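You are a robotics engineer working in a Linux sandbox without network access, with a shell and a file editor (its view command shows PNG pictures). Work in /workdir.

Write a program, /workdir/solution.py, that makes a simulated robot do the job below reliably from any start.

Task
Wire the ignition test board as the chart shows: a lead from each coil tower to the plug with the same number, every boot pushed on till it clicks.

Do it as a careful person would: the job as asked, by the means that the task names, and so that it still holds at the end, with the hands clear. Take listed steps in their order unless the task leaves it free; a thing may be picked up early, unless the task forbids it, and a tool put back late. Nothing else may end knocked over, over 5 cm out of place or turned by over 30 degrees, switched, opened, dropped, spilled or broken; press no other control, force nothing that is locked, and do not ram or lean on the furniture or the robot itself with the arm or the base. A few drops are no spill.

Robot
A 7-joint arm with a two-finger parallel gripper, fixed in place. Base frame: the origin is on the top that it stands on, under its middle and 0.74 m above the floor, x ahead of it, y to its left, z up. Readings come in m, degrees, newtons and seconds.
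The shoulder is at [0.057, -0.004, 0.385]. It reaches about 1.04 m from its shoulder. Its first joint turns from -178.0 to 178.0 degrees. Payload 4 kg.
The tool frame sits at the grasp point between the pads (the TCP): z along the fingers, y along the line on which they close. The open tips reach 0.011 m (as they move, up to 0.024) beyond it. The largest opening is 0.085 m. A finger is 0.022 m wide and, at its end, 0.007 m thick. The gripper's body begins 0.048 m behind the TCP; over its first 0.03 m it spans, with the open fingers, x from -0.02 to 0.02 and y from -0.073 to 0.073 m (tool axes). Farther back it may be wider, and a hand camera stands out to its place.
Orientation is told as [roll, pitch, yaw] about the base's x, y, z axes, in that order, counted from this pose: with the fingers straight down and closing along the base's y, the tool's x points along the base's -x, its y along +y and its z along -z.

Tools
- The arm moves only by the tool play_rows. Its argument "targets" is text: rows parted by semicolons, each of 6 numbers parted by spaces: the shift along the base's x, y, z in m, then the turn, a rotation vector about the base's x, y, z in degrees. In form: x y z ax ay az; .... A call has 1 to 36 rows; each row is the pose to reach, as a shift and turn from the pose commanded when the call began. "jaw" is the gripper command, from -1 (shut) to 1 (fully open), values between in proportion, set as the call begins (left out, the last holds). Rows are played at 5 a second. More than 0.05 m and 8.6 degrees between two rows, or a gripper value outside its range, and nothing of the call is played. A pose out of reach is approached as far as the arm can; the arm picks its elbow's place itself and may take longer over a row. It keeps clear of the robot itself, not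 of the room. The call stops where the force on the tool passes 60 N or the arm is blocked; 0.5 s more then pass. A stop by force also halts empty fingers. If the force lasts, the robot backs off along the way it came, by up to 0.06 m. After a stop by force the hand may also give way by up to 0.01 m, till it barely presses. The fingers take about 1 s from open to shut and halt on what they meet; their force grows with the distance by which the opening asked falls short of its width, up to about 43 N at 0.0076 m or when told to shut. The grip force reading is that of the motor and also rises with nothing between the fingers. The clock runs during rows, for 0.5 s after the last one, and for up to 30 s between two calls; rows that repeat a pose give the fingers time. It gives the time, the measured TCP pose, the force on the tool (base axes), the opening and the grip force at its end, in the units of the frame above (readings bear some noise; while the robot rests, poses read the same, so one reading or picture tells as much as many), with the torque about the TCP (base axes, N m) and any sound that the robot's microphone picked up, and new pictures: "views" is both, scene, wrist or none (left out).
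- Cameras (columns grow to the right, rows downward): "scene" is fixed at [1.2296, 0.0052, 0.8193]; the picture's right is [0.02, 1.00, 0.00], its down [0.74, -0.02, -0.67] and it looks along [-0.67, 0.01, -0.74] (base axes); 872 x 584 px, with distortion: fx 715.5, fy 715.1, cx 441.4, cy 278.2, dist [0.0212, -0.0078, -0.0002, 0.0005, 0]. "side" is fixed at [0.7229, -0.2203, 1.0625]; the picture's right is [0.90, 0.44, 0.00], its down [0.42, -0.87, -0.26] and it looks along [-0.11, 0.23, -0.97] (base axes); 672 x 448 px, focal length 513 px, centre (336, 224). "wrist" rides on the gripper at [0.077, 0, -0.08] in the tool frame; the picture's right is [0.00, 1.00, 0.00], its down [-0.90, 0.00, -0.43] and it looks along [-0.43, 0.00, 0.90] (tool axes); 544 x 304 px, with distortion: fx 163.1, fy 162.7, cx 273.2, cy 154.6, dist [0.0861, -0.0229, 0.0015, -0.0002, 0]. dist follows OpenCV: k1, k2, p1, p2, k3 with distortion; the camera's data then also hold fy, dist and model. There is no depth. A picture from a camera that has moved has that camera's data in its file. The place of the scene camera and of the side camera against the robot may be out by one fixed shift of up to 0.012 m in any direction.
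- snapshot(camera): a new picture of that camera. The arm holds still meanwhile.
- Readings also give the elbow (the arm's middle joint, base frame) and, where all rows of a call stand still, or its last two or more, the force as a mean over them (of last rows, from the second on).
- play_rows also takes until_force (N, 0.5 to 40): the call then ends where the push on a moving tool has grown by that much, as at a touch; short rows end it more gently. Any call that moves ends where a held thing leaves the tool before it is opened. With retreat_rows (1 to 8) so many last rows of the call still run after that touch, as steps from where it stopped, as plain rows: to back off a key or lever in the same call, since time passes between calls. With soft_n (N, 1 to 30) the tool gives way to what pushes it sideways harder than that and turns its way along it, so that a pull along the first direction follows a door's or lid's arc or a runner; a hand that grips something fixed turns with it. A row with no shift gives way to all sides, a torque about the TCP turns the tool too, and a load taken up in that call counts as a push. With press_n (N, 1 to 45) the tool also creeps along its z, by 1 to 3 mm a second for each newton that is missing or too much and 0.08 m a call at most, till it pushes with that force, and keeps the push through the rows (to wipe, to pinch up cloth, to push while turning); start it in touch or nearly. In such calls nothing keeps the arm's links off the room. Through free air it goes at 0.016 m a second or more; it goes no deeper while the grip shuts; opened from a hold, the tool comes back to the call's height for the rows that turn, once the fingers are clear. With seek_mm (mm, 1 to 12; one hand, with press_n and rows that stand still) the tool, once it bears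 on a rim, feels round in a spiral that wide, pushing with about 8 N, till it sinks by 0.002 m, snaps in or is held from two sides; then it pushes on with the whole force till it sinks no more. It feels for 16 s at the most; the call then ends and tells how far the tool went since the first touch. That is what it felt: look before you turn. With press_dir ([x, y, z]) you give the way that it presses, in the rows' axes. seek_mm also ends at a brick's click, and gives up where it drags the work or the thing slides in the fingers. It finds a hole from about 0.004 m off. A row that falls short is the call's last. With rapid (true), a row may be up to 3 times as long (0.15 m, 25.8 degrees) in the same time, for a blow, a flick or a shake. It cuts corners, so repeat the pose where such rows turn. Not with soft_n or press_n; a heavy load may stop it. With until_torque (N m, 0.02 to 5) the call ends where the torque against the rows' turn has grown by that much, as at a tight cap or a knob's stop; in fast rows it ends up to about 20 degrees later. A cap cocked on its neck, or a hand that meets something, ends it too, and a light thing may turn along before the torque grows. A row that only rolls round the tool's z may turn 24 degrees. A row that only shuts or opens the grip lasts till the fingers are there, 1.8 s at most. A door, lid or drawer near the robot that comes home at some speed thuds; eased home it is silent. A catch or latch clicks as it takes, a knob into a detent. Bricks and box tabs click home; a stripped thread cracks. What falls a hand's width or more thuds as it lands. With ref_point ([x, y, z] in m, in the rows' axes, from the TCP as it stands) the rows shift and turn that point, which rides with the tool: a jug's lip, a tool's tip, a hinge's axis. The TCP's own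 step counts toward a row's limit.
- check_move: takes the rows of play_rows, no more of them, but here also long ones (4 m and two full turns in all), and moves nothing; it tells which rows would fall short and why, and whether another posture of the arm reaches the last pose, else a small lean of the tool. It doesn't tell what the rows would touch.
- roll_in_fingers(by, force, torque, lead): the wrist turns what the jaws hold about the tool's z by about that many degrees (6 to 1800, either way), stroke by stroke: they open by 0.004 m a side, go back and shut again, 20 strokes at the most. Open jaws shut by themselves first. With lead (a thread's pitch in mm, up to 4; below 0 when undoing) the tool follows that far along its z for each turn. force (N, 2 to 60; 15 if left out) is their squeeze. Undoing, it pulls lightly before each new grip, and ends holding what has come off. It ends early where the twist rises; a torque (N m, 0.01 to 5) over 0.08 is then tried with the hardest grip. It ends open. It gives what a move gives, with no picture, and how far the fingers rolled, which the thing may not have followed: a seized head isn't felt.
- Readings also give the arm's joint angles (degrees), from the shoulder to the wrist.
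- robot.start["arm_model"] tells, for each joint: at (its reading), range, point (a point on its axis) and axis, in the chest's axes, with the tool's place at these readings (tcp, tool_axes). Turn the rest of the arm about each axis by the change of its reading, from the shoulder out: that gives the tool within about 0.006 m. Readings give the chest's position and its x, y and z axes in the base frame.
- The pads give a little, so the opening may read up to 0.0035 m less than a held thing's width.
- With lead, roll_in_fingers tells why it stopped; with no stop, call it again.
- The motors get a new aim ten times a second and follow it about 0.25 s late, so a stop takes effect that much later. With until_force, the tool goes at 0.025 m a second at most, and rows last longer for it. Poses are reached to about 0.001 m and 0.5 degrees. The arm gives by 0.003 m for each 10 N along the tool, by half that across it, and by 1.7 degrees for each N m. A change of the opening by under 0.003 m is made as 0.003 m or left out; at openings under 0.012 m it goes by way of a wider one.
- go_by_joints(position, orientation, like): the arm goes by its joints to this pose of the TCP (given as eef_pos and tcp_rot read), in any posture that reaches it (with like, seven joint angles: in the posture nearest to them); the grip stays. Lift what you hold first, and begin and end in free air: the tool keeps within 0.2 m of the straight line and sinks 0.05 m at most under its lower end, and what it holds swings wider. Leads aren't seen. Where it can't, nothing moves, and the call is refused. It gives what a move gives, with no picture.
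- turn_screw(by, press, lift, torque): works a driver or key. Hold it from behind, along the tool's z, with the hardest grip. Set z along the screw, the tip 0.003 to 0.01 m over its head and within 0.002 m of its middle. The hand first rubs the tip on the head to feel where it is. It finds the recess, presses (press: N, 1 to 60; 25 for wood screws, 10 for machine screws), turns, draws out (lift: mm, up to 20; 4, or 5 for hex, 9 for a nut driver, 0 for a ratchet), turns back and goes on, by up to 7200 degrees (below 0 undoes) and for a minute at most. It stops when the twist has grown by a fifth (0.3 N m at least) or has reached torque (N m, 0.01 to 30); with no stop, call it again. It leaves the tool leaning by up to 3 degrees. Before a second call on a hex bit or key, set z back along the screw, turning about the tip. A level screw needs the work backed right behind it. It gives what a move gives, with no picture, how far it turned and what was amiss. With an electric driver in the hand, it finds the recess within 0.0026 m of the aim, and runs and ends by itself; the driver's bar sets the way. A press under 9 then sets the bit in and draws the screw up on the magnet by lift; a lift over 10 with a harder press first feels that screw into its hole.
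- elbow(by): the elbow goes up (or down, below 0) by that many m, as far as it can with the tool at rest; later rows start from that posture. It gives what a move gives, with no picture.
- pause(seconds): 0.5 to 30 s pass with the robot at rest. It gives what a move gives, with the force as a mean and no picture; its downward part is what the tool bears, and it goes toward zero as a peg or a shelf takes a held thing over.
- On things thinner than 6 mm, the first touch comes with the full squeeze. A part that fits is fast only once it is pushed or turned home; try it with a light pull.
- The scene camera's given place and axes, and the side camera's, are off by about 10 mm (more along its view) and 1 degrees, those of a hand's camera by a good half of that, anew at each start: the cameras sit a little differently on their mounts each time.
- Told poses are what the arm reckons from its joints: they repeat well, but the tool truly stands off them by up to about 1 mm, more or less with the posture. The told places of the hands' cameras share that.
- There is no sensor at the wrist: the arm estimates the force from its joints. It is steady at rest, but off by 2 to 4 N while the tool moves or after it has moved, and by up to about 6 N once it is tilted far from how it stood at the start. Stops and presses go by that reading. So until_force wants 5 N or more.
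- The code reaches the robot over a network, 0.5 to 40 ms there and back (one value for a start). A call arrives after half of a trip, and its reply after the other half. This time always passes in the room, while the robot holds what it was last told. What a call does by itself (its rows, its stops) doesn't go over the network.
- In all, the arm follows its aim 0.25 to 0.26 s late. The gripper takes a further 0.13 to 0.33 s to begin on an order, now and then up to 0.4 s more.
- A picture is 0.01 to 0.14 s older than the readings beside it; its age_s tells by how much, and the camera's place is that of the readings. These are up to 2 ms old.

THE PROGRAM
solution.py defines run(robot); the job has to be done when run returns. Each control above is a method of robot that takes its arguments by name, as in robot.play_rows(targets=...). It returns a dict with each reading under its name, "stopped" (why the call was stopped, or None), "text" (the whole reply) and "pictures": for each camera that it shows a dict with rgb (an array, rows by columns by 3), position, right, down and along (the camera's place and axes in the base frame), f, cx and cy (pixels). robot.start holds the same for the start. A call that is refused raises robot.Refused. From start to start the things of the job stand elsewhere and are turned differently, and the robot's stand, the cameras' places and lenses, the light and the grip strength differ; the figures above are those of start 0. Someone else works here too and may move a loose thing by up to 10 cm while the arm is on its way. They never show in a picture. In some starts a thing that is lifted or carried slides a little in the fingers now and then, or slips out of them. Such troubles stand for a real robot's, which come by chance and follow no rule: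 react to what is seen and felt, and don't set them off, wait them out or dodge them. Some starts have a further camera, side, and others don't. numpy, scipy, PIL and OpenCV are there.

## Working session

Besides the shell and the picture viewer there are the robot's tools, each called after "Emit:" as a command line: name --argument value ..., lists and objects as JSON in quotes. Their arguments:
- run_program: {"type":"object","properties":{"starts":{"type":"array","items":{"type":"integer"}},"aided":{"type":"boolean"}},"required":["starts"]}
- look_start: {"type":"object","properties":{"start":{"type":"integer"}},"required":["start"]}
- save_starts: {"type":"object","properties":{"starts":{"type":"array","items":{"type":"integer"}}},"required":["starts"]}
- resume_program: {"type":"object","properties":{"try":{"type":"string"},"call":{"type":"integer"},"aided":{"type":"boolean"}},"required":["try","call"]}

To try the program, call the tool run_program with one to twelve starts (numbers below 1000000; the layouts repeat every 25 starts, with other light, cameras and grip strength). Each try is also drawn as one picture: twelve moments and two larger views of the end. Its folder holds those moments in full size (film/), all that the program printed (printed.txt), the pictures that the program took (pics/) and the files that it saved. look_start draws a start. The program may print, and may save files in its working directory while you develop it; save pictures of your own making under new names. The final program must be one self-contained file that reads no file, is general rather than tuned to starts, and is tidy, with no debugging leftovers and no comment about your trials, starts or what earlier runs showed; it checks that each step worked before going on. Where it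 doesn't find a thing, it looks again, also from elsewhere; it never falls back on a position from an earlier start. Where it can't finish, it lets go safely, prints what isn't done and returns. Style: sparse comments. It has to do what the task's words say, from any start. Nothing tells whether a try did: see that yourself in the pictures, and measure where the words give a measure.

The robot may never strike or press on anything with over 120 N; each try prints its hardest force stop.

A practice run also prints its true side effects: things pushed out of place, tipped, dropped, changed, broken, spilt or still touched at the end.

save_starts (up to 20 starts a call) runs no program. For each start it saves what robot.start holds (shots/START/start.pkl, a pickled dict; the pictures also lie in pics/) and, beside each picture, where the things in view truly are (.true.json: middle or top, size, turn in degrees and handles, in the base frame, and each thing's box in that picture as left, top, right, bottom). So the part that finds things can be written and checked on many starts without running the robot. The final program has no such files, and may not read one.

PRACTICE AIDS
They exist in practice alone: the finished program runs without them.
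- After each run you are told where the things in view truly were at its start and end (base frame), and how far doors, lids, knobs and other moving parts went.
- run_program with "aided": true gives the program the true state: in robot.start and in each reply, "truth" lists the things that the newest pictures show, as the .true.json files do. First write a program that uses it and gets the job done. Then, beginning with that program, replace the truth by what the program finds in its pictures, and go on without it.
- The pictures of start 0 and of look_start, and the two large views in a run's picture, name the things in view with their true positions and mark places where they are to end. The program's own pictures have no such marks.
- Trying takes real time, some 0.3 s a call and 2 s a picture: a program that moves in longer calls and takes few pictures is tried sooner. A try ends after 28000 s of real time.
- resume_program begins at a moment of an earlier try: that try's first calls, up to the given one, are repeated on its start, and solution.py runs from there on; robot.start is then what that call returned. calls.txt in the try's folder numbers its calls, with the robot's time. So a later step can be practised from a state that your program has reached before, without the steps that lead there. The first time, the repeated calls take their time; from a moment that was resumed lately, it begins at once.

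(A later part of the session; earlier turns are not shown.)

Emit:
run_program --starts '[14,15,16,17,18,19,2,7]' --aided true

```text
start 14: the program ran to its end; ended at 1056 s after 577 calls; force stops 0; side effects: none; picture: runs/028_start14/film.png
truly, at the start (base frame, m): ignition lead middle [0.379, -0.219, 0.007]; long plug boot middle [0.241, -0.161, 0.009], turned 57.0 degrees; short coil boot middle [0.269, -0.146, 0.012], turned 67.0 degrees; ignition lead middle [0.412, -0.15, 0.007]; long plug boot middle [0.317, -0.035, 0.009], turned 28.0 degrees; short coil boot middle [0.365, -0.021, 0.011], turned 31.0 degrees; ignition lead middle [0.874, 0.165, 0.004]; long plug boot middle [0.73, 0.208, 0.009], turned 63.0 degrees; short coil boot middle [0.764, 0.243, 0.011], turned 67.0 degrees; ignition lead middle [0.804, 0.302, 0.005]; long plug boot middle [0.671, 0.374, 0.009], turned 50.0 degrees; short coil boot middle [0.72, 0.411, 0.011], turned 50.0 degrees; wiring chart middle [0.299, 0.228, 0.133], turned 42.0 degrees
truly, at the end (base frame, m): ignition lead middle [0.532, 0.128, 0.209]; long plug boot middle [0.599, 0.087, 0.084], turned 49.0 degrees; short coil boot middle [0.449, 0.145, 0.084], turned 3.0 degrees; ignition lead middle [0.602, 0.149, 0.218]; long plug boot middle [0.649, 0.137, 0.084], turned 158.0 degrees; short coil boot middle [0.532, 0.147, 0.084], turned 12.0 degrees; ignition lead middle [0.55, 0.071, 0.214]; long plug boot middle [0.549, 0.038, 0.084], turned 78.0 degrees; short coil boot middle [0.489, 0.105, 0.084], turned 10.0 degrees; ignition lead middle [0.48, 0.094, 0.206]; long plug boot middle [0.5, -0.012, 0.084], turned -66.0 degrees; short coil boot middle [0.491, 0.188, 0.084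], turned -15.0 degrees; wiring chart middle [0.299, 0.228, 0.133], turned 42.0 degrees
All four leads are on and have clicked.

start 15: the program ran to its end; ended at 1215 s after 656 calls; force stops 0; side effects: none; picture: runs/028_start15/film.png
truly, at the start (base frame, m): ignition lead middle [0.405, -0.266, 0.006]; long plug boot middle [0.262, -0.216, 0.009], turned 60.0 degrees; short coil boot middle [0.299, -0.185, 0.012], turned 65.0 degrees; ignition lead middle [0.452, -0.228, 0.005]; long plug boot middle [0.368, -0.107, 0.009], turned 25.0 degrees; short coil boot middle [0.401, -0.102, 0.011], turned 32.0 degrees; ignition lead middle [0.738, 0.217, 0.005]; long plug boot middle [0.637, 0.331, 0.009], turned 26.0 degrees; short coil boot middle [0.697, 0.345, 0.011], turned 26.0 degrees; ignition lead middle [0.722, 0.376, 0.005]; long plug boot middle [0.571, 0.403, 0.009], turned 48.0 degrees; short coil boot middle [0.621, 0.437, 0.011], turned 47.0 degrees
truly, at the end (base frame, m): ignition lead middle [0.592, 0.141, 0.217]; long plug boot middle [0.648, 0.137, 0.084], turned 56.0 degrees; short coil boot middle [0.532, 0.147, 0.085], turned 40.0 degrees; ignition lead middle [0.506, 0.101, 0.214]; long plug boot middle [0.599, 0.087, 0.084], turned 18.0 degrees; short coil boot middle [0.449, 0.145, 0.084], turned 115.0 degrees; ignition lead middle [0.517, 0.085, 0.219]; long plug boot middle [0.549, 0.038, 0.084], turned 30.0 degrees; short coil boot middle [0.489, 0.104, 0.084], turned 35.0 degrees; ignition lead middle [0.545, 0.105, 0.198]; long plug boot middle [0.5, -0.011, 0.084], turned 54.0 degrees; short coil boot middle [0.492, 0.188, 0.084], turned 21.0 degrees
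All four leads are on and have clicked.

start 16: the program ran to its end; ended at 1298 s after 684 calls; force stops 0; side effects: none; picture: runs/028_start16/film.png
truly, at the start (base frame, m): ignition lead middle [0.822, -0.432, 0.005]; long plug boot middle [0.752, -0.565, 0.009], turned 141.0 degrees; short coil boot middle [0.714, -0.517, 0.011], turned 141.0 degrees; ignition lead middle [0.7, -0.304, 0.005]; long plug boot middle [0.644, -0.431, 0.009], turned 159.0 degrees; short coil boot middle [0.592, -0.397, 0.011], turned 159.0 degrees; ignition lead middle [0.512, 0.086, 0.005]; long plug boot middle [0.389, -0.003, 0.009], turned 114.0 degrees; short coil boot middle [0.377, 0.058, 0.011], turned 114.0 degrees; ignition lead middle [0.227, 0.12, 0.005]; long plug boot middle [0.221, -0.031, 0.009], turned 166.0 degrees; short coil boot middle [0.166, -0.003, 0.011], turned 166.0 degrees; wiring chart middle [0.36, -0.459, 0.133], turned 145.0 degrees
truly, at the end (base frame, m): ignition lead middle [0.503, -0.114, 0.21]; long plug boot middle [0.5, -0.059, 0.084], turned 69.0 degrees; short coil boot middle [0.489, -0.175, 0.084], turned 15.0 degrees; ignition lead middle [0.487, -0.176, 0.205]; long plug boot middle [0.549, -0.109, 0.084], turned 1.0 degrees; short coil boot middle [0.491, -0.258, 0.084], turned 3.0 degrees; ignition lead middle [0.548, -0.208, 0.219]; long plug boot middle [0.648, -0.207, 0.084], turned 137.0 degrees; short coil boot middle [0.449, -0.215, 0.084], turned 179.0 degrees; ignition lead middle [0.511, -0.188, 0.116]; long plug boot middle [0.599, -0.158, 0.084], turned 14.0 degrees; short coil boot middle [0.532, -0.218, 0.084], turned 16.0 degrees
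All four leads are on and have clicked.

start 17: the program ran to its end; ended at 994 s after 563 calls; force stops 0; side effects: none; picture: runs/028_start17/film.png
truly, at the start (base frame, m): ignition lead middle [0.27, -0.279, 0.005]; long plug boot middle [0.177, -0.161, 0.009], turned 26.0 degrees; short coil boot middle [0.236, -0.146, 0.011], turned 26.0 degrees; ignition lead middle [0.387, -0.102, 0.005]; long plug boot middle [0.272, -0.004, 0.009], turned 38.0 degrees; short coil boot middle [0.328, 0.022, 0.011], turned 38.0 degrees; ignition lead middle [0.693, 0.236, 0.005]; long plug boot middle [0.584, 0.346, 0.009], turned 14.0 degrees; short coil boot middle [0.646, 0.347, 0.011], turned 14.0 degrees; ignition lead middle [0.811, 0.36, 0.005]; long plug boot middle [0.703, 0.465, 0.009], turned 34.0 degrees; short coil boot middle [0.76, 0.488, 0.011], turned 34.0 degrees; wiring chart middle [0.287, 0.274, 0.133], turned 46.0 degrees
truly, at the end (base frame, m): ignition lead middle [0.534, 0.062, 0.106]; long plug boot middle [0.599, 0.087, 0.084], turned 84.0 degrees; short coil boot middle [0.45, 0.144, 0.084], turned 13.0 degrees; ignition lead middle [0.6, 0.147, 0.217]; long plug boot middle [0.648, 0.136, 0.084], turned 126.0 degrees; short coil boot middle [0.532, 0.147, 0.084], turned 12.0 degrees; ignition lead middle [0.541, 0.043, 0.105]; long plug boot middle [0.549, 0.037, 0.084], turned -161.0 degrees; short coil boot middle [0.489, 0.105, 0.084], turned 26.0 degrees; ignition lead middle [0.495, 0.089, 0.215]; long plug boot middle [0.5, -0.012, 0.084], turned 0.0 degrees; short coil boot middle [0.491, 0.187, 0.084], turned 12.0 degrees; wiring chart middle [0.287, 0.274, 0.133], turned 46.0 degrees
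All four leads are on and have clicked.

start 18: the program ran to its end; ended at 1168 s after 632 calls; force stops 0; side effects: none; picture: runs/028_start18/film.png
truly, at the start (base frame, m): ignition lead middle [0.399, -0.145, 0.005]; long plug boot middle [0.261, -0.085, 0.009], turned 55.0 degrees; short coil boot middle [0.309, -0.039, 0.012], turned 53.0 degrees; ignition lead middle [0.296, -0.015, 0.005]; long plug boot middle [0.192, 0.095, 0.009], turned 32.0 degrees; short coil boot middle [0.25, 0.115, 0.011], turned 32.0 degrees; ignition lead middle [0.657, 0.273, 0.005]; long plug boot middle [0.548, 0.383, 0.009], turned 16.0 degrees; short coil boot middle [0.609, 0.387, 0.011], turned 16.0 degrees; ignition lead middle [0.626, 0.327, 0.011]; long plug boot middle [0.575, 0.469, 0.009], turned 9.0 degrees; short coil boot middle [0.636, 0.464, 0.011], turned 9.0 degrees
truly, at the end (base frame, m): ignition lead middle [0.517, 0.235, 0.222]; long plug boot middle [0.577, 0.208, 0.084], turned 144.0 degrees; short coil boot middle [0.461, 0.218, 0.084], turned -120.0 degrees; ignition lead middle [0.441, 0.174, 0.202]; long plug boot middle [0.528, 0.158, 0.084], turned -48.0 degrees; short coil boot middle [0.378, 0.216, 0.084], turned 5.0 degrees; ignition lead middle [0.456, 0.168, 0.207]; long plug boot middle [0.429, 0.059, 0.084], turned 10.0 degrees; short coil boot middle [0.421, 0.258, 0.084], turned 17.0 degrees; ignition lead middle [0.47, 0.133, 0.209]; long plug boot middle [0.479, 0.109, 0.084], turned 8.0 degrees; short coil boot middle [0.419, 0.175, 0.084], turned 23.0 degrees; wiring chart middle [0.271, 0.449, 0.133], turned 49.0 degrees
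All four leads are on and have clicked.

start 19: the program ran to its end; ended at 1577 s after 842 calls; force stops 0; side effects: none; picture: runs/028_start19/film.png
truly, at the start (base frame, m): ignition lead middle [0.384, -0.329, 0.004]; long plug boot middle [0.28, -0.219, 0.009], turned 32.0 degrees; short coil boot middle [0.338, -0.199, 0.011], turned 32.0 degrees; ignition lead middle [0.395, -0.07, 0.005]; long plug boot middle [0.259, -0.02, 0.009], turned 67.0 degrees; short coil boot middle [0.295, 0.03, 0.011], turned 67.0 degrees; ignition lead middle [0.714, 0.212, 0.005]; long plug boot middle [0.602, 0.32, 0.009], turned 13.0 degrees; short coil boot middle [0.664, 0.32, 0.011], turned 12.0 degrees; ignition lead middle [0.873, 0.322, 0.005]; long plug boot middle [0.734, 0.379, 0.009], turned 56.0 degrees; short coil boot middle [0.778, 0.421, 0.011], turned 56.0 degrees
truly, at the end (base frame, m): ignition lead middle [0.542, 0.147, 0.203]; long plug boot middle [0.599, 0.088, 0.084], turned 92.0 degrees; short coil boot middle [0.449, 0.145, 0.084], turned -11.0 degrees; ignition lead middle [0.588, 0.125, 0.213]; long plug boot middle [0.648, 0.137, 0.084], turned 54.0 degrees; short coil boot middle [0.532, 0.147, 0.084], turned 12.0 degrees; ignition lead middle [0.568, 0.091, 0.199]; long plug boot middle [0.549, 0.037, 0.084], turned 67.0 degrees; short coil boot middle [0.489, 0.105, 0.084], turned 7.0 degrees; ignition lead middle [0.463, 0.093, 0.21]; long plug boot middle [0.5, -0.012, 0.084], turned 126.0 degrees; short coil boot middle [0.491, 0.188, 0.084], turned 114.0 degrees; wiring chart middle [0.305, 0.255, 0.133], turned 43.0 degrees
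All four leads are on and have clicked.

start 2: the program ran to its end; ended at 2085 s after 1180 calls; force stops 0; side effects: none; picture: runs/028_start2/film.png
truly, at the start (base frame, m): ignition lead middle [0.884, -0.269, 0.005]; long plug boot middle [0.795, -0.39, 0.009], turned 132.0 degrees; short coil boot middle [0.765, -0.337, 0.011], turned 132.0 degrees; ignition lead middle [0.746, -0.153, 0.005]; long plug boot middle [0.707, -0.296, 0.009], turned 157.0 degrees; short coil boot middle [0.657, -0.26, 0.011], turned 157.0 degrees; ignition lead middle [0.421, 0.092, 0.005]; long plug boot middle [0.327, -0.026, 0.009], turned 130.0 degrees; short coil boot middle [0.299, 0.028, 0.011], turned 130.0 degrees; ignition lead middle [0.23, 0.069, 0.005]; long plug boot middle [0.21, -0.08, 0.009], turned 161.0 degrees; short coil boot middle [0.158, -0.048, 0.011], turned 161.0 degrees
truly, at the end (base frame, m): ignition lead middle [0.448, -0.117, 0.208]; long plug boot middle [0.465, -0.024, 0.084], turned 53.0 degrees; short coil boot middle [0.454, -0.14, 0.084], turned 28.0 degrees; ignition lead middle [0.466, -0.151, 0.21]; long plug boot middle [0.514, -0.073, 0.084], turned 40.0 degrees; short coil boot middle [0.456, -0.223, 0.084], turned 2.0 degrees; ignition lead middle [0.498, -0.157, 0.199]; long plug boot middle [0.613, -0.172, 0.084], turned 24.0 degrees; short coil boot middle [0.414, -0.18, 0.084], turned -86.0 degrees; ignition lead middle [0.525, -0.151, 0.214]; long plug boot middle [0.564, -0.123, 0.084], turned 59.0 degrees; short coil boot middle [0.496, -0.182, 0.084], turned 1.0 degrees; wiring chart middle [0.379, -0.448, 0.133], turned 141.0 degrees
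All four leads are on and have clicked.

start 7: the program ran to its end; ended at 1397 s after 757 calls; force stops 0; side effects: none; picture: runs/028_start7/film.png
truly, at the start (base frame, m): ignition lead middle [0.742, -0.45, 0.005]; long plug boot middle [0.679, -0.588, 0.009], turned 144.0 degrees; short coil boot middle [0.639, -0.541, 0.011], turned 144.0 degrees; ignition lead middle [0.7, -0.319, 0.005]; long plug boot middle [0.612, -0.442, 0.009], turned 133.0 degrees; short coil boot middle [0.581, -0.388, 0.011], turned 133.0 degrees; ignition lead middle [0.393, 0.03, 0.005]; long plug boot middle [0.323, -0.107, 0.009], turned 142.0 degrees; short coil boot middle [0.288, -0.055, 0.011], turned 142.0 degrees; ignition lead middle [0.39, 0.174, 0.005]; long plug boot middle [0.275, 0.081, 0.009], turned 116.0 degrees; short coil boot middle [0.262, 0.124, 0.011], turned 123.0 degrees; wiring chart middle [0.258, -0.342, 0.133], turned 128.0 degrees
truly, at the end (base frame, m): ignition lead middle [0.497, -0.119, 0.225]; long plug boot middle [0.5, -0.059, 0.084], turned -128.0 degrees; short coil boot middle [0.49, -0.175, 0.085], turned -65.0 degrees; ignition lead middle [0.489, -0.149, 0.143]; long plug boot middle [0.549, -0.109, 0.084], turned 161.0 degrees; short coil boot middle [0.492, -0.258, 0.084], turned -17.0 degrees; ignition lead middle [0.551, -0.238, 0.192]; long plug boot middle [0.648, -0.207, 0.084], turned -48.0 degrees; short coil boot middle [0.449, -0.216, 0.084], turned -63.0 degrees; ignition lead middle [0.578, -0.219, 0.214]; long plug boot middle [0.599, -0.158, 0.084], turned 97.0 degrees; short coil boot middle [0.532, -0.218, 0.084], turned -168.0 degrees
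All four leads are on and have clicked.
```

```bash
cd /workdir; ls; ls src; wc -l src/*.py; cat build.sh; ls -d tries/* 2>/dev/null | tail -20; cat dev/show.sh
```

```text
bak
build.sh
dev
pics
runs
shots
solution.py
src
start0
view
1_geom.py
2_arm.py
3_board.py
4_leads.py
5_world.py
6_plan.py
7_job.py
  157 src/1_geom.py
  242 src/2_arm.py
  174 src/3_board.py
  228 src/4_leads.py
  289 src/5_world.py
  406 src/6_plan.py
  339 src/7_job.py
 1835 total
#!/bin/bash
cd /workdir
: > solution.py
first=1
for f in src/*.py "$@"; do
  [ $first = 1 ] || printf '\n\n' >> solution.py
  first=0
  cat $f >> solution.py
done
python3 -c "import ast;ast.parse(open('solution.py').read())"
#!/bin/bash
# show.sh RUN [first last]: log between two call numbers
awk -v a=${2:-0} -v b=${3:-99999} '{ if (match($0,/#[0-9]+/)) n=substr($0,RSTART+1,RLENGTH-1)+0; if (n>=a && n<=b) print }' /workdir/runs/$1/log.txt | sed -E 's/  +/ /g; s/plan_//' | cut -c1-${W:-150}
```

```bash
cd /workdir; cat src/1_geom.py src/2_arm.py
```

```text
"""Wires the ignition test board: grey boots on the coil towers, black boots on the plugs."""
import copy
import itertools
from collections import namedtuple

import cv2
import numpy as np
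from scipy import ndimage
from scipy.optimize import least_squares, minimize
from scipy.spatial import cKDTree
from scipy.spatial.transform import Rotation

UP = np.array([0.0, 0.0, 1.0])
TOOL_DOWN = np.diag([-1.0, 1.0, -1.0])

# Board frame: origin on the bench under the coil's middle, x along the rail, y toward the chart.
TOWERS = np.array([[x, y, 0.078] for y in (0.0285, -0.0285) for x in (-0.03, 0.03)])
PLUGS = np.array([[x, -0.1186, 0.079] for x in (-0.105, -0.035, 0.035, 0.105)])
BRASS = np.vstack([TOWERS, [0.1241, -0.002, 0.0235]])
PLATE = (-0.17, 0.17, -0.167, 0.073, 0.007)
RAIL = (-0.1336, 0.1336, -0.152, -0.1025, 0.03)
COIL = (-0.073, 0.073, -0.052, 0.052, 0.05)
COIL_EARS = (-0.087, 0.087, -0.014, 0.014, 0.042)
BLOCK = (0.104, 0.144, -0.0215, 0.018, 0.0195)
STRAP = (0.118, 0.13, -0.1025, -0.0215, 0.01)
CHART_HALF_WIDTH, CHART_DEPTH, CHART_HEIGHT, CHART_LEAN = 0.21, 0.193, 0.265, np.radians(27)


class Unfinished(Exception):
    """The job cannot be carried on."""


def unit(v):
    v = np.asarray(v, float)
    return v / np.maximum(np.linalg.norm(v, axis=-1, keepdims=True), 1e-12)


def dot(a, b):
    return np.sum(a * b, axis=-1)


def norm(v):
    return np.linalg.norm(v, axis=-1)


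def level(v):
    return unit(v * [1, 1, 0])


def over(value):
    return np.maximum(value, 0)


def ramp(value, low, high):
    return np.clip((value - low) / (high - low), 0, 1)


def turn(rotvec):
    rotvec = np.asarray(rotvec, float)
    return Rotation.from_rotvec(rotvec.reshape(-1, 3)).as_matrix().reshape(rotvec.shape + (3,))


def rotvec_of(R):
    return Rotation.from_matrix(R.reshape(-1, 3, 3)).as_rotvec().reshape(R.shape[:-1])


def transposed(R):
    return np.swapaxes(R, -1, -2)


def apply(R, v):
    return (R @ np.asarray(v, float)[..., None])[..., 0]


def frame(z, x):
    z, x = np.broadcast_arrays(unit(z), x)
    x = unit(x - z * dot(z, x)[..., None])
    return np.stack([x, np.cross(z, x), z], axis=-1)


def heading(angle):
    angle = np.asarray(angle, float)
    return np.stack([np.cos(angle), np.sin(angle), np.zeros_like(angle)], axis=-1)


def grid(*axes):
    return np.stack(np.meshgrid(*axes, indexing="ij"), axis=-1).reshape(-1, len(axes))


def sample(image, uv):
    """Bilinear values of an image at any array of pixel positions."""
    flat = np.asarray(uv, np.float32).reshape(-1, 2)
    padded = np.pad(flat, ((0, -len(flat) % 1024 or 1024), (0, 0))).reshape(-1, 1024, 2)
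    out = cv2.remap(image, padded, None, cv2.INTER_LINEAR, borderMode=cv2.BORDER_REPLICATE)
    return out.reshape((-1,) + image.shape[2:])[:len(flat)].reshape(uv.shape[:-1] + image.shape[2:])


class Place:
    """A frame on the bench top."""

    def __init__(self, x, y, yaw):
        self.pose = np.array([x, y, yaw], float)
        self.origin = np.array([x, y, 0.0])
        self.yaw = yaw
        self.R = turn(UP * yaw)

    def to_base(self, points):
        return np.asarray(points, float) @ self.R.T + self.origin

    def to_local(self, points):
        return (np.asarray(points, float) - self.origin) @ self.R


class View:
    """A picture with its camera, optionally corrected for the camera's mounting error."""

    def __init__(self, picture, error=np.zeros(6)):
        self.picture = picture
        self.rgb = picture["rgb"]
        told = frame(picture["along"], np.asarray(picture["right"], float))
        self.position = picture["position"] + told @ error[:3]
        self.R = told @ turn(error[3:])
        self.focal = np.array([picture["f"], picture.get("fy", picture["f"])])
        self.centre = np.array([picture["cx"], picture["cy"]])
        self.dist = np.asarray(picture.get("dist", np.zeros(5)), float)
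        self.size = np.array(self.rgb.shape[1::-1])

    def project(self, points):
        """Pixel positions, and whether each lies in the picture."""
        local = (points - self.position) @ self.R
        depth = np.maximum(local[..., 2], 1e-3)
        x, y = local[..., 0] / depth, local[..., 1] / depth
        r2 = x * x + y * y
        ahead = (local[..., 2] > 0.02) & (r2 < 3.2)
        r2 = np.minimum(r2, 3.2)
        k1, k2, p1, p2, k3 = self.dist
        gain = 1 + r2 * (k1 + r2 * (k2 + r2 * k3))
        u = x * gain + 2 * p1 * x * y + p2 * (r2 + 2 * x * x)
        v = y * gain + 2 * p2 * x * y + p1 * (r2 + 2 * y * y)
        uv = np.clip(np.stack([u, v], axis=-1) * self.focal + self.centre, -5000, 5000)
        return uv, ahead & np.all((uv > 1) & (uv < self.size - 2), axis=-1)

    def sees(self, points):
        return self.project(points)

    def rays(self, uv):
        K = np.array([[self.focal[0], 0, self.centre[0]], [0, self.focal[1], self.centre[1]], [0, 0, 1]])
        flat = np.asarray(uv, float).reshape(-1, 1, 2)
        xy = cv2.undistortPointsIter(flat, K, self.dist, None, None, (3, 30, 1e-6)).reshape(-1, 2)
        return np.column_stack([xy, np.ones(len(xy))]) @ self.R.T

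    def on_level(self, uv, z):
        rays = self.rays(uv)
        return self.position + rays * (z - self.position[2]) / np.minimum(rays[:, 2:], -1e-3)

    def log_colour(self, blur):
        return np.log(cv2.GaussianBlur(self.rgb.astype(np.float32), (0, 0), blur) + 10)
CAMERA_AT = np.array([0.077, 0.0, -0.08])
CAMERA_AXES = np.column_stack([[0, 1, 0], unit([-0.9028, 0, -0.43]), unit([-0.43, 0, 0.9028])])
PAD_HALF_WIDTH = 0.011
FULL_OPENING = 0.085


def tip_reach(opening):
    return np.sqrt(0.0575 ** 2 - (opening / 2 - 0.0057) ** 2) - 0.033


def hand_spheres(opening):
    """Spheres (x, y, z, radius) in the tool frame that cover the hand and wrist."""
    side, tip = opening / 2, tip_reach(opening)
    joint = tip - 0.0445
    crank = np.array([0.058 + 0.1 * side, -0.062 - 0.5 * side])
    knuckle = np.array([side + 0.025, joint - 0.007])
    finger = [(x, side + 0.0035, tip - back, 0.0042) for x in (-0.008, 0.008) for back in (0.003, 0.012, 0.022, 0.032)]
    finger += [(0, side + 0.0035, tip - 0.003, 0.0042), (0, side + 0.009, tip - 0.027, 0.008),
               (0, *(crank + knuckle) / 2, 0.012), (0, *crank, 0.013), (0, 0.04, -0.08, 0.016)]
    for x in (-1, 1):
        finger += [(0.01 * x, side + 0.011, joint, 0.01), (0.005 * x, *knuckle, 0.01),
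                   (0.012 * x, 0.7 * side + 0.01, 0.7 * joint - 0.023, 0.009)]
    finger = np.array(finger)
    body = [(0, y, -0.066, 0.02) for y in (-0.018, 0, 0.018)]
    body += [(0, 0, -0.103, 0.04), (0, 0, -0.135, 0.042), (-0.041, 0, -0.087, 0.025), (-0.041, 0, -0.11, 0.025),
             (0.08, 0, -0.088, 0.022), (0.055, 0, -0.108, 0.014), (0.058, 0.023, -0.155, 0.027),
             (0.058, -0.023, -0.155, 0.027)]
    body += [(0, 0, z, 0.048) for z in (-0.175, -0.22, -0.265, -0.309)]
    return np.vstack([finger, finger * [1, -1, 1, 1], body])


def spheres_at(spheres, position, R):
    return spheres[:, :3] @ transposed(R) + position[..., None, :]


def zyz(R):
    return np.stack([np.arctan2(R[..., 1, 2], R[..., 0, 2]), np.arccos(np.clip(R[..., 2, 2], -1, 1)),
                     np.arctan2(R[..., 2, 1], -R[..., 2, 0])], axis=-1)


def flipped(angles):
    """The other set of z-y-z angles for the same turn."""
    return (angles * [1, -1, 1] + [0, np.pi, 0]) % (2 * np.pi) - np.pi


class Kinematics:
    LINK_RADIUS = 0.05

    def __init__(self, start):
        model = start["arm_model"]
        axes, origin = np.array(start["chest axes"]).T, np.array(start["chest position"])
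        self.at = np.radians(model["at"])
        self.low, self.high = np.radians(model["range"]).T
        self.points = np.array(model["point"]) @ axes.T + origin
        self.axes = unit(np.array(model["axis"]) @ axes.T)
        self.tcp = axes @ model["tcp"] + origin
        self.tool = frame(axes @ model["tool_axes"][2], axes @ model["tool_axes"][0])
        self.cross = np.array([np.cross(np.eye(3), axis) for axis in self.axes])
        tcp, self.tool_at_zero, points, _ = self.forward(np.zeros(7))
        self.shoulder = np.r_[points[0, :2], points[1, 2]]
        self.upper, self.lower, self.hand = np.diff([points[1, 2], points[3, 2], points[5, 2], tcp[2]])

    def forward(self, q):
        """Tool position and axes, and each joint's point and axis."""
        angle = (q - self.at)[..., None, None]
        steps = np.eye(3) + np.sin(angle) * self.cross + (1 - np.cos(angle)) * (self.cross @ self.cross)
        R, shift = np.broadcast_to(np.eye(3), q.shape[:-1] + (3, 3)), 0
        points, axes = [], []
        for i in range(7):
            points.append(R @ self.points[i] + shift)
            axes.append(R @ self.axes[i])
            R = R @ steps[..., i, :, :]
            shift = points[-1] - R @ self.points[i]
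        return R @ self.tcp + shift, R @ self.tool, np.stack(points, -2), np.stack(axes, -2)

    def follow(self, q, position, R, rounds=3):
        """The postures nearest to q that reach the poses, and what is left of the error."""
        for step in range(rounds + 1):
            tcp, tool, points, axes = self.forward(q)
            error = np.concatenate([position - tcp, 0.3 * rotvec_of(R @ transposed(tool))], -1)
            if step == rounds:
                return q, norm(error)
            J = np.concatenate([np.cross(axes, tcp[..., None, :] - points), 0.3 * axes], -1)
            J_inverse = J @ np.linalg.inv(transposed(J) @ J + 1e-4 * np.eye(6))
            inward = 0.15 * (over(self.low + 0.35 - q) - over(q - self.high + 0.35))
            change = inward + apply(J_inverse, error - apply(transposed(J), inward))
            change /= np.maximum(1, np.abs(change).max(-1, keepdims=True) / 0.25)
            q = np.clip(q + change, self.low + 0.02, self.high - 0.02)

    def postures(self, position, R):
        """Postures for each pose over a range of elbow places, with their strain; infinite where out of reach."""
        swing = np.radians([0, -12, 12, -25, 25, -40, 40, -55, 55])
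        reach = position - self.hand * R[..., 2] - self.shoulder
        length = norm(reach)
        a, b = self.upper, self.lower
        bend = np.arccos(np.clip((length ** 2 - a * a - b * b) / (2 * a * b), -1, 1))
        lean = np.arccos(reach[..., 2] / length) - np.arctan2(b * np.sin(bend), a + b * np.cos(bend))
        sideways = np.array([0.0, 1.0, 0.0])
        upper = turn(np.arctan2(reach[..., 1], reach[..., 0])[..., None] * UP) @ turn(lean[..., None] * sideways)
        upper = turn(swing[:, None] * unit(reach)[..., None, :]) @ upper[..., None, :, :]
        lower = upper @ turn(bend[..., None] * sideways)[..., None, :, :]
        shoulder = zyz(upper)
        shoulder = np.where(np.abs(shoulder[..., 2:]) > 2.0, flipped(shoulder), shoulder)
        wrist = zyz(transposed(lower) @ (R @ self.tool_at_zero.T)[..., None, :, :])
        wrist = np.where((np.abs(wrist[..., :1]) > 1.7) & (wrist[..., 1:2] < 0.45), flipped(wrist), wrist)
        bends = np.broadcast_to(bend[..., None, None], shoulder.shape[:-1] + (1,))
        q = np.concatenate([shoulder * [1, 1, -1], bends, wrist * [-1, 1, -1]], -1)
        return q, self.strain(q) + 0.4 * swing ** 2

    def strain(self, q):
        """Grows toward the joint limits, the stretched arm and the straight wrist."""
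        room = np.minimum(q - self.low, self.high - q)
        room[..., 3::2] = np.minimum(q[..., 3::2] - [0.2, -0.65], room[..., 3::2])
        cost = (np.maximum(0.45 - room, 0) ** 2).sum(-1) * 6 + 0.1 * q[..., 2] ** 2 + 0.03 * q[..., 4] ** 2
        cost += 0.7 * ramp(q[..., 5], 0.5, 0.1)
        return np.where(room.min(-1) > 0.06, cost, np.inf)

    def link_points(self, q):
        points = self.forward(q)[2]
        share = np.array([0.0, 0.2, 0.4, 0.6, 0.8])[:, None]
        elbow = points[..., 3:4, :]
        return np.concatenate([elbow + share * (points[..., 5:6, :] - elbow),
                               elbow + share[1:3] * (points[..., 1:2, :] - elbow)], -2)


def straight(poses, step=0.03, angle=6.0):
    """Positions and axes in even steps through the given poses, without the first."""
    positions, axes = [], []
    for (p0, R0), (p1, R1) in zip(poses, poses[1:]):
        rotvec = rotvec_of(R1 @ R0.T)
        count = int(max(1, np.ceil(norm(p1 - p0) / step), np.ceil(np.degrees(norm(rotvec)) / angle)))
        share = np.arange(1, count + 1)[:, None] / count
        positions.append(p0 + share * (p1 - p0))
        axes.append(turn(share * rotvec) @ R0)
    return np.concatenate(positions), np.concatenate(axes)


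class Arm:
    """Moves the robot, keeps track of the commanded pose, and counts the clicks and what may have loosened a boot."""

    def __init__(self, robot):
        self.robot = robot
        self.kin = Kinematics(robot.start)
        self.clicks = self.jolts = 0
        self.note(robot.start)

    def note(self, reply):
        self.position = np.array(reply["eef_pos"])
        self.R = Rotation.from_euler("xyz", reply["tcp_rot"], degrees=True).as_matrix() @ TOOL_DOWN
        self.aim = self.position, self.R
        self.q = np.radians(reply["joint angles"])
        self.force = np.array(reply["contact_force"])
        self.opening = reply["grip_width"]
        self.stopped = bool(reply.get("stopped"))
        heard = " ".join(line for line in reply["text"].splitlines() if line.startswith("heard"))
        self.clicks += "snap" in heard or "click" in heard
        self.jolts += "pop" in heard

    def play(self, positions, axes, **options):
        """Plays the poses as rows; False where the arm was stopped or fell short."""
        for first in range(0, len(positions), 36):
            p, R = positions[first:first + 36], axes[first:first + 36]
            rows = np.hstack([p - self.aim[0], np.degrees(rotvec_of(R @ self.aim[1].T))])
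            targets = ";".join(" ".join(f"{v:.5f}" for v in row) for row in rows)
            try:
                reply = self.robot.play_rows(targets=targets, **options)
            except self.robot.Refused:
                return False
            self.note(reply)
            pressing = "press_n" in options
            self.jolts += not pressing and (self.stopped or norm(self.force) > 14)
            if self.stopped or "out of reach" in reply["text"]:
                return False
            if norm(self.force) > 10 and not pressing:
                self.aim = p[-1], R[-1]
        return True

    def move(self, position, R=None, step=0.03, angle=6.0, **options):
        return self.play(*straight([self.aim, (position, self.aim[1] if R is None else R)], step, angle), **options)

    def stand(self, rows, **options):
        self.play(np.tile(self.aim[0], (rows, 1)), np.tile(self.aim[1], (rows, 1, 1)), **options)

    def set_opening(self, opening):
        self.stand(6, jaw=float(np.clip(2 * opening / FULL_OPENING - 1, -1, 1)))

    def take_posture(self, goal):
        """Goes by the joints to a posture with about the present tool pose, in steps that keep the tool near it."""
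        position, R = self.kin.forward(goal)[:2]
        angles = Rotation.from_matrix(R @ TOOL_DOWN).as_euler("xyz", degrees=True)
        for q in np.linspace(self.q, goal, 2 + int(np.abs(goal - self.q).max() / 0.4))[1:]:
            like = np.degrees(self.kin.follow(q, position, R)[0])
            try:
                self.note(self.robot.go_by_joints(position=position.tolist(), orientation=angles.tolist(),
                                                  like=like.tolist()))
            except self.robot.Refused:
                return False
            if self.stopped:
                return False
        return True

    def astray(self, world, q, planned):
        """Whether the elbow has drifted far from its planned place, or toward something."""
        room, wanted = world.link_room(self.kin, np.array([q, planned]))
        return np.abs(q - planned).max() > 0.3 or room < min(wanted - 0.01, 0.05)

    def follow(self, world, way, step=0.03, angle=6.0, **options):
        """Follows a line of postures; True if to its end, and the part of it that was covered."""
        fine = np.concatenate([np.linspace(a, b, 8, endpoint=False) for a, b in zip(way, way[1:])] + [way[-1:]])
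        positions, axes = self.kin.forward(fine)[:2]
        effort = np.maximum(norm(np.diff(positions, axis=0)) / step,
                            np.degrees(norm(rotvec_of(axes[1:] @ transposed(axes[:-1])))) / angle)
        effort = np.r_[0, np.cumsum(effort)] / 0.85
        marks = np.searchsorted(effort, np.linspace(0, effort[-1], int(effort[-1]) + 2) - 1e-9)
        way, positions, axes = fine[marks], positions[marks], axes[marks]
        done, last, jolts = 0, len(way) - 1, self.jolts
        while done < last:
            part, q = [], self.q
            for i in np.array_split(np.arange(done + 1, last + 1), (last - done) // 15 + 1)[0]:
                part.append(i)
                q = self.kin.follow(q, positions[i], axes[i])[0]
                if self.astray(world, q, way[i]):
                    break
            moved = self.play(*straight([self.aim, *zip(positions[part], axes[part])], 0.048, 8.4), **options)
            miss = norm(positions[part] - self.position) + 0.2 * norm(rotvec_of(axes[part] @ self.R.T))
            done = part[-1] if moved else part[miss.argmin()]
            if self.jolts > jolts or miss.min() > 0.06:
                return False, way[:done + 1]
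            if (not moved or self.astray(world, self.q, way[done])) and not self.take_posture(way[done]):
                if self.stopped or not moved or world.link_room(self.kin, self.q) < 0.015:
                    return False, way[:done + 1]
        return True, way

    def run(self, world, way, step=0.03, angle=6.0, **options):
        """Follows a line of postures, and goes back to its beginning where it cannot get through."""
        through, covered = self.follow(world, way, step, angle, **options)
        if not through:
            self.follow(world, covered[::-1])
        return through

    def snapshot(self, camera):
        return self.robot.snapshot(camera=camera)["pictures"][camera]
```

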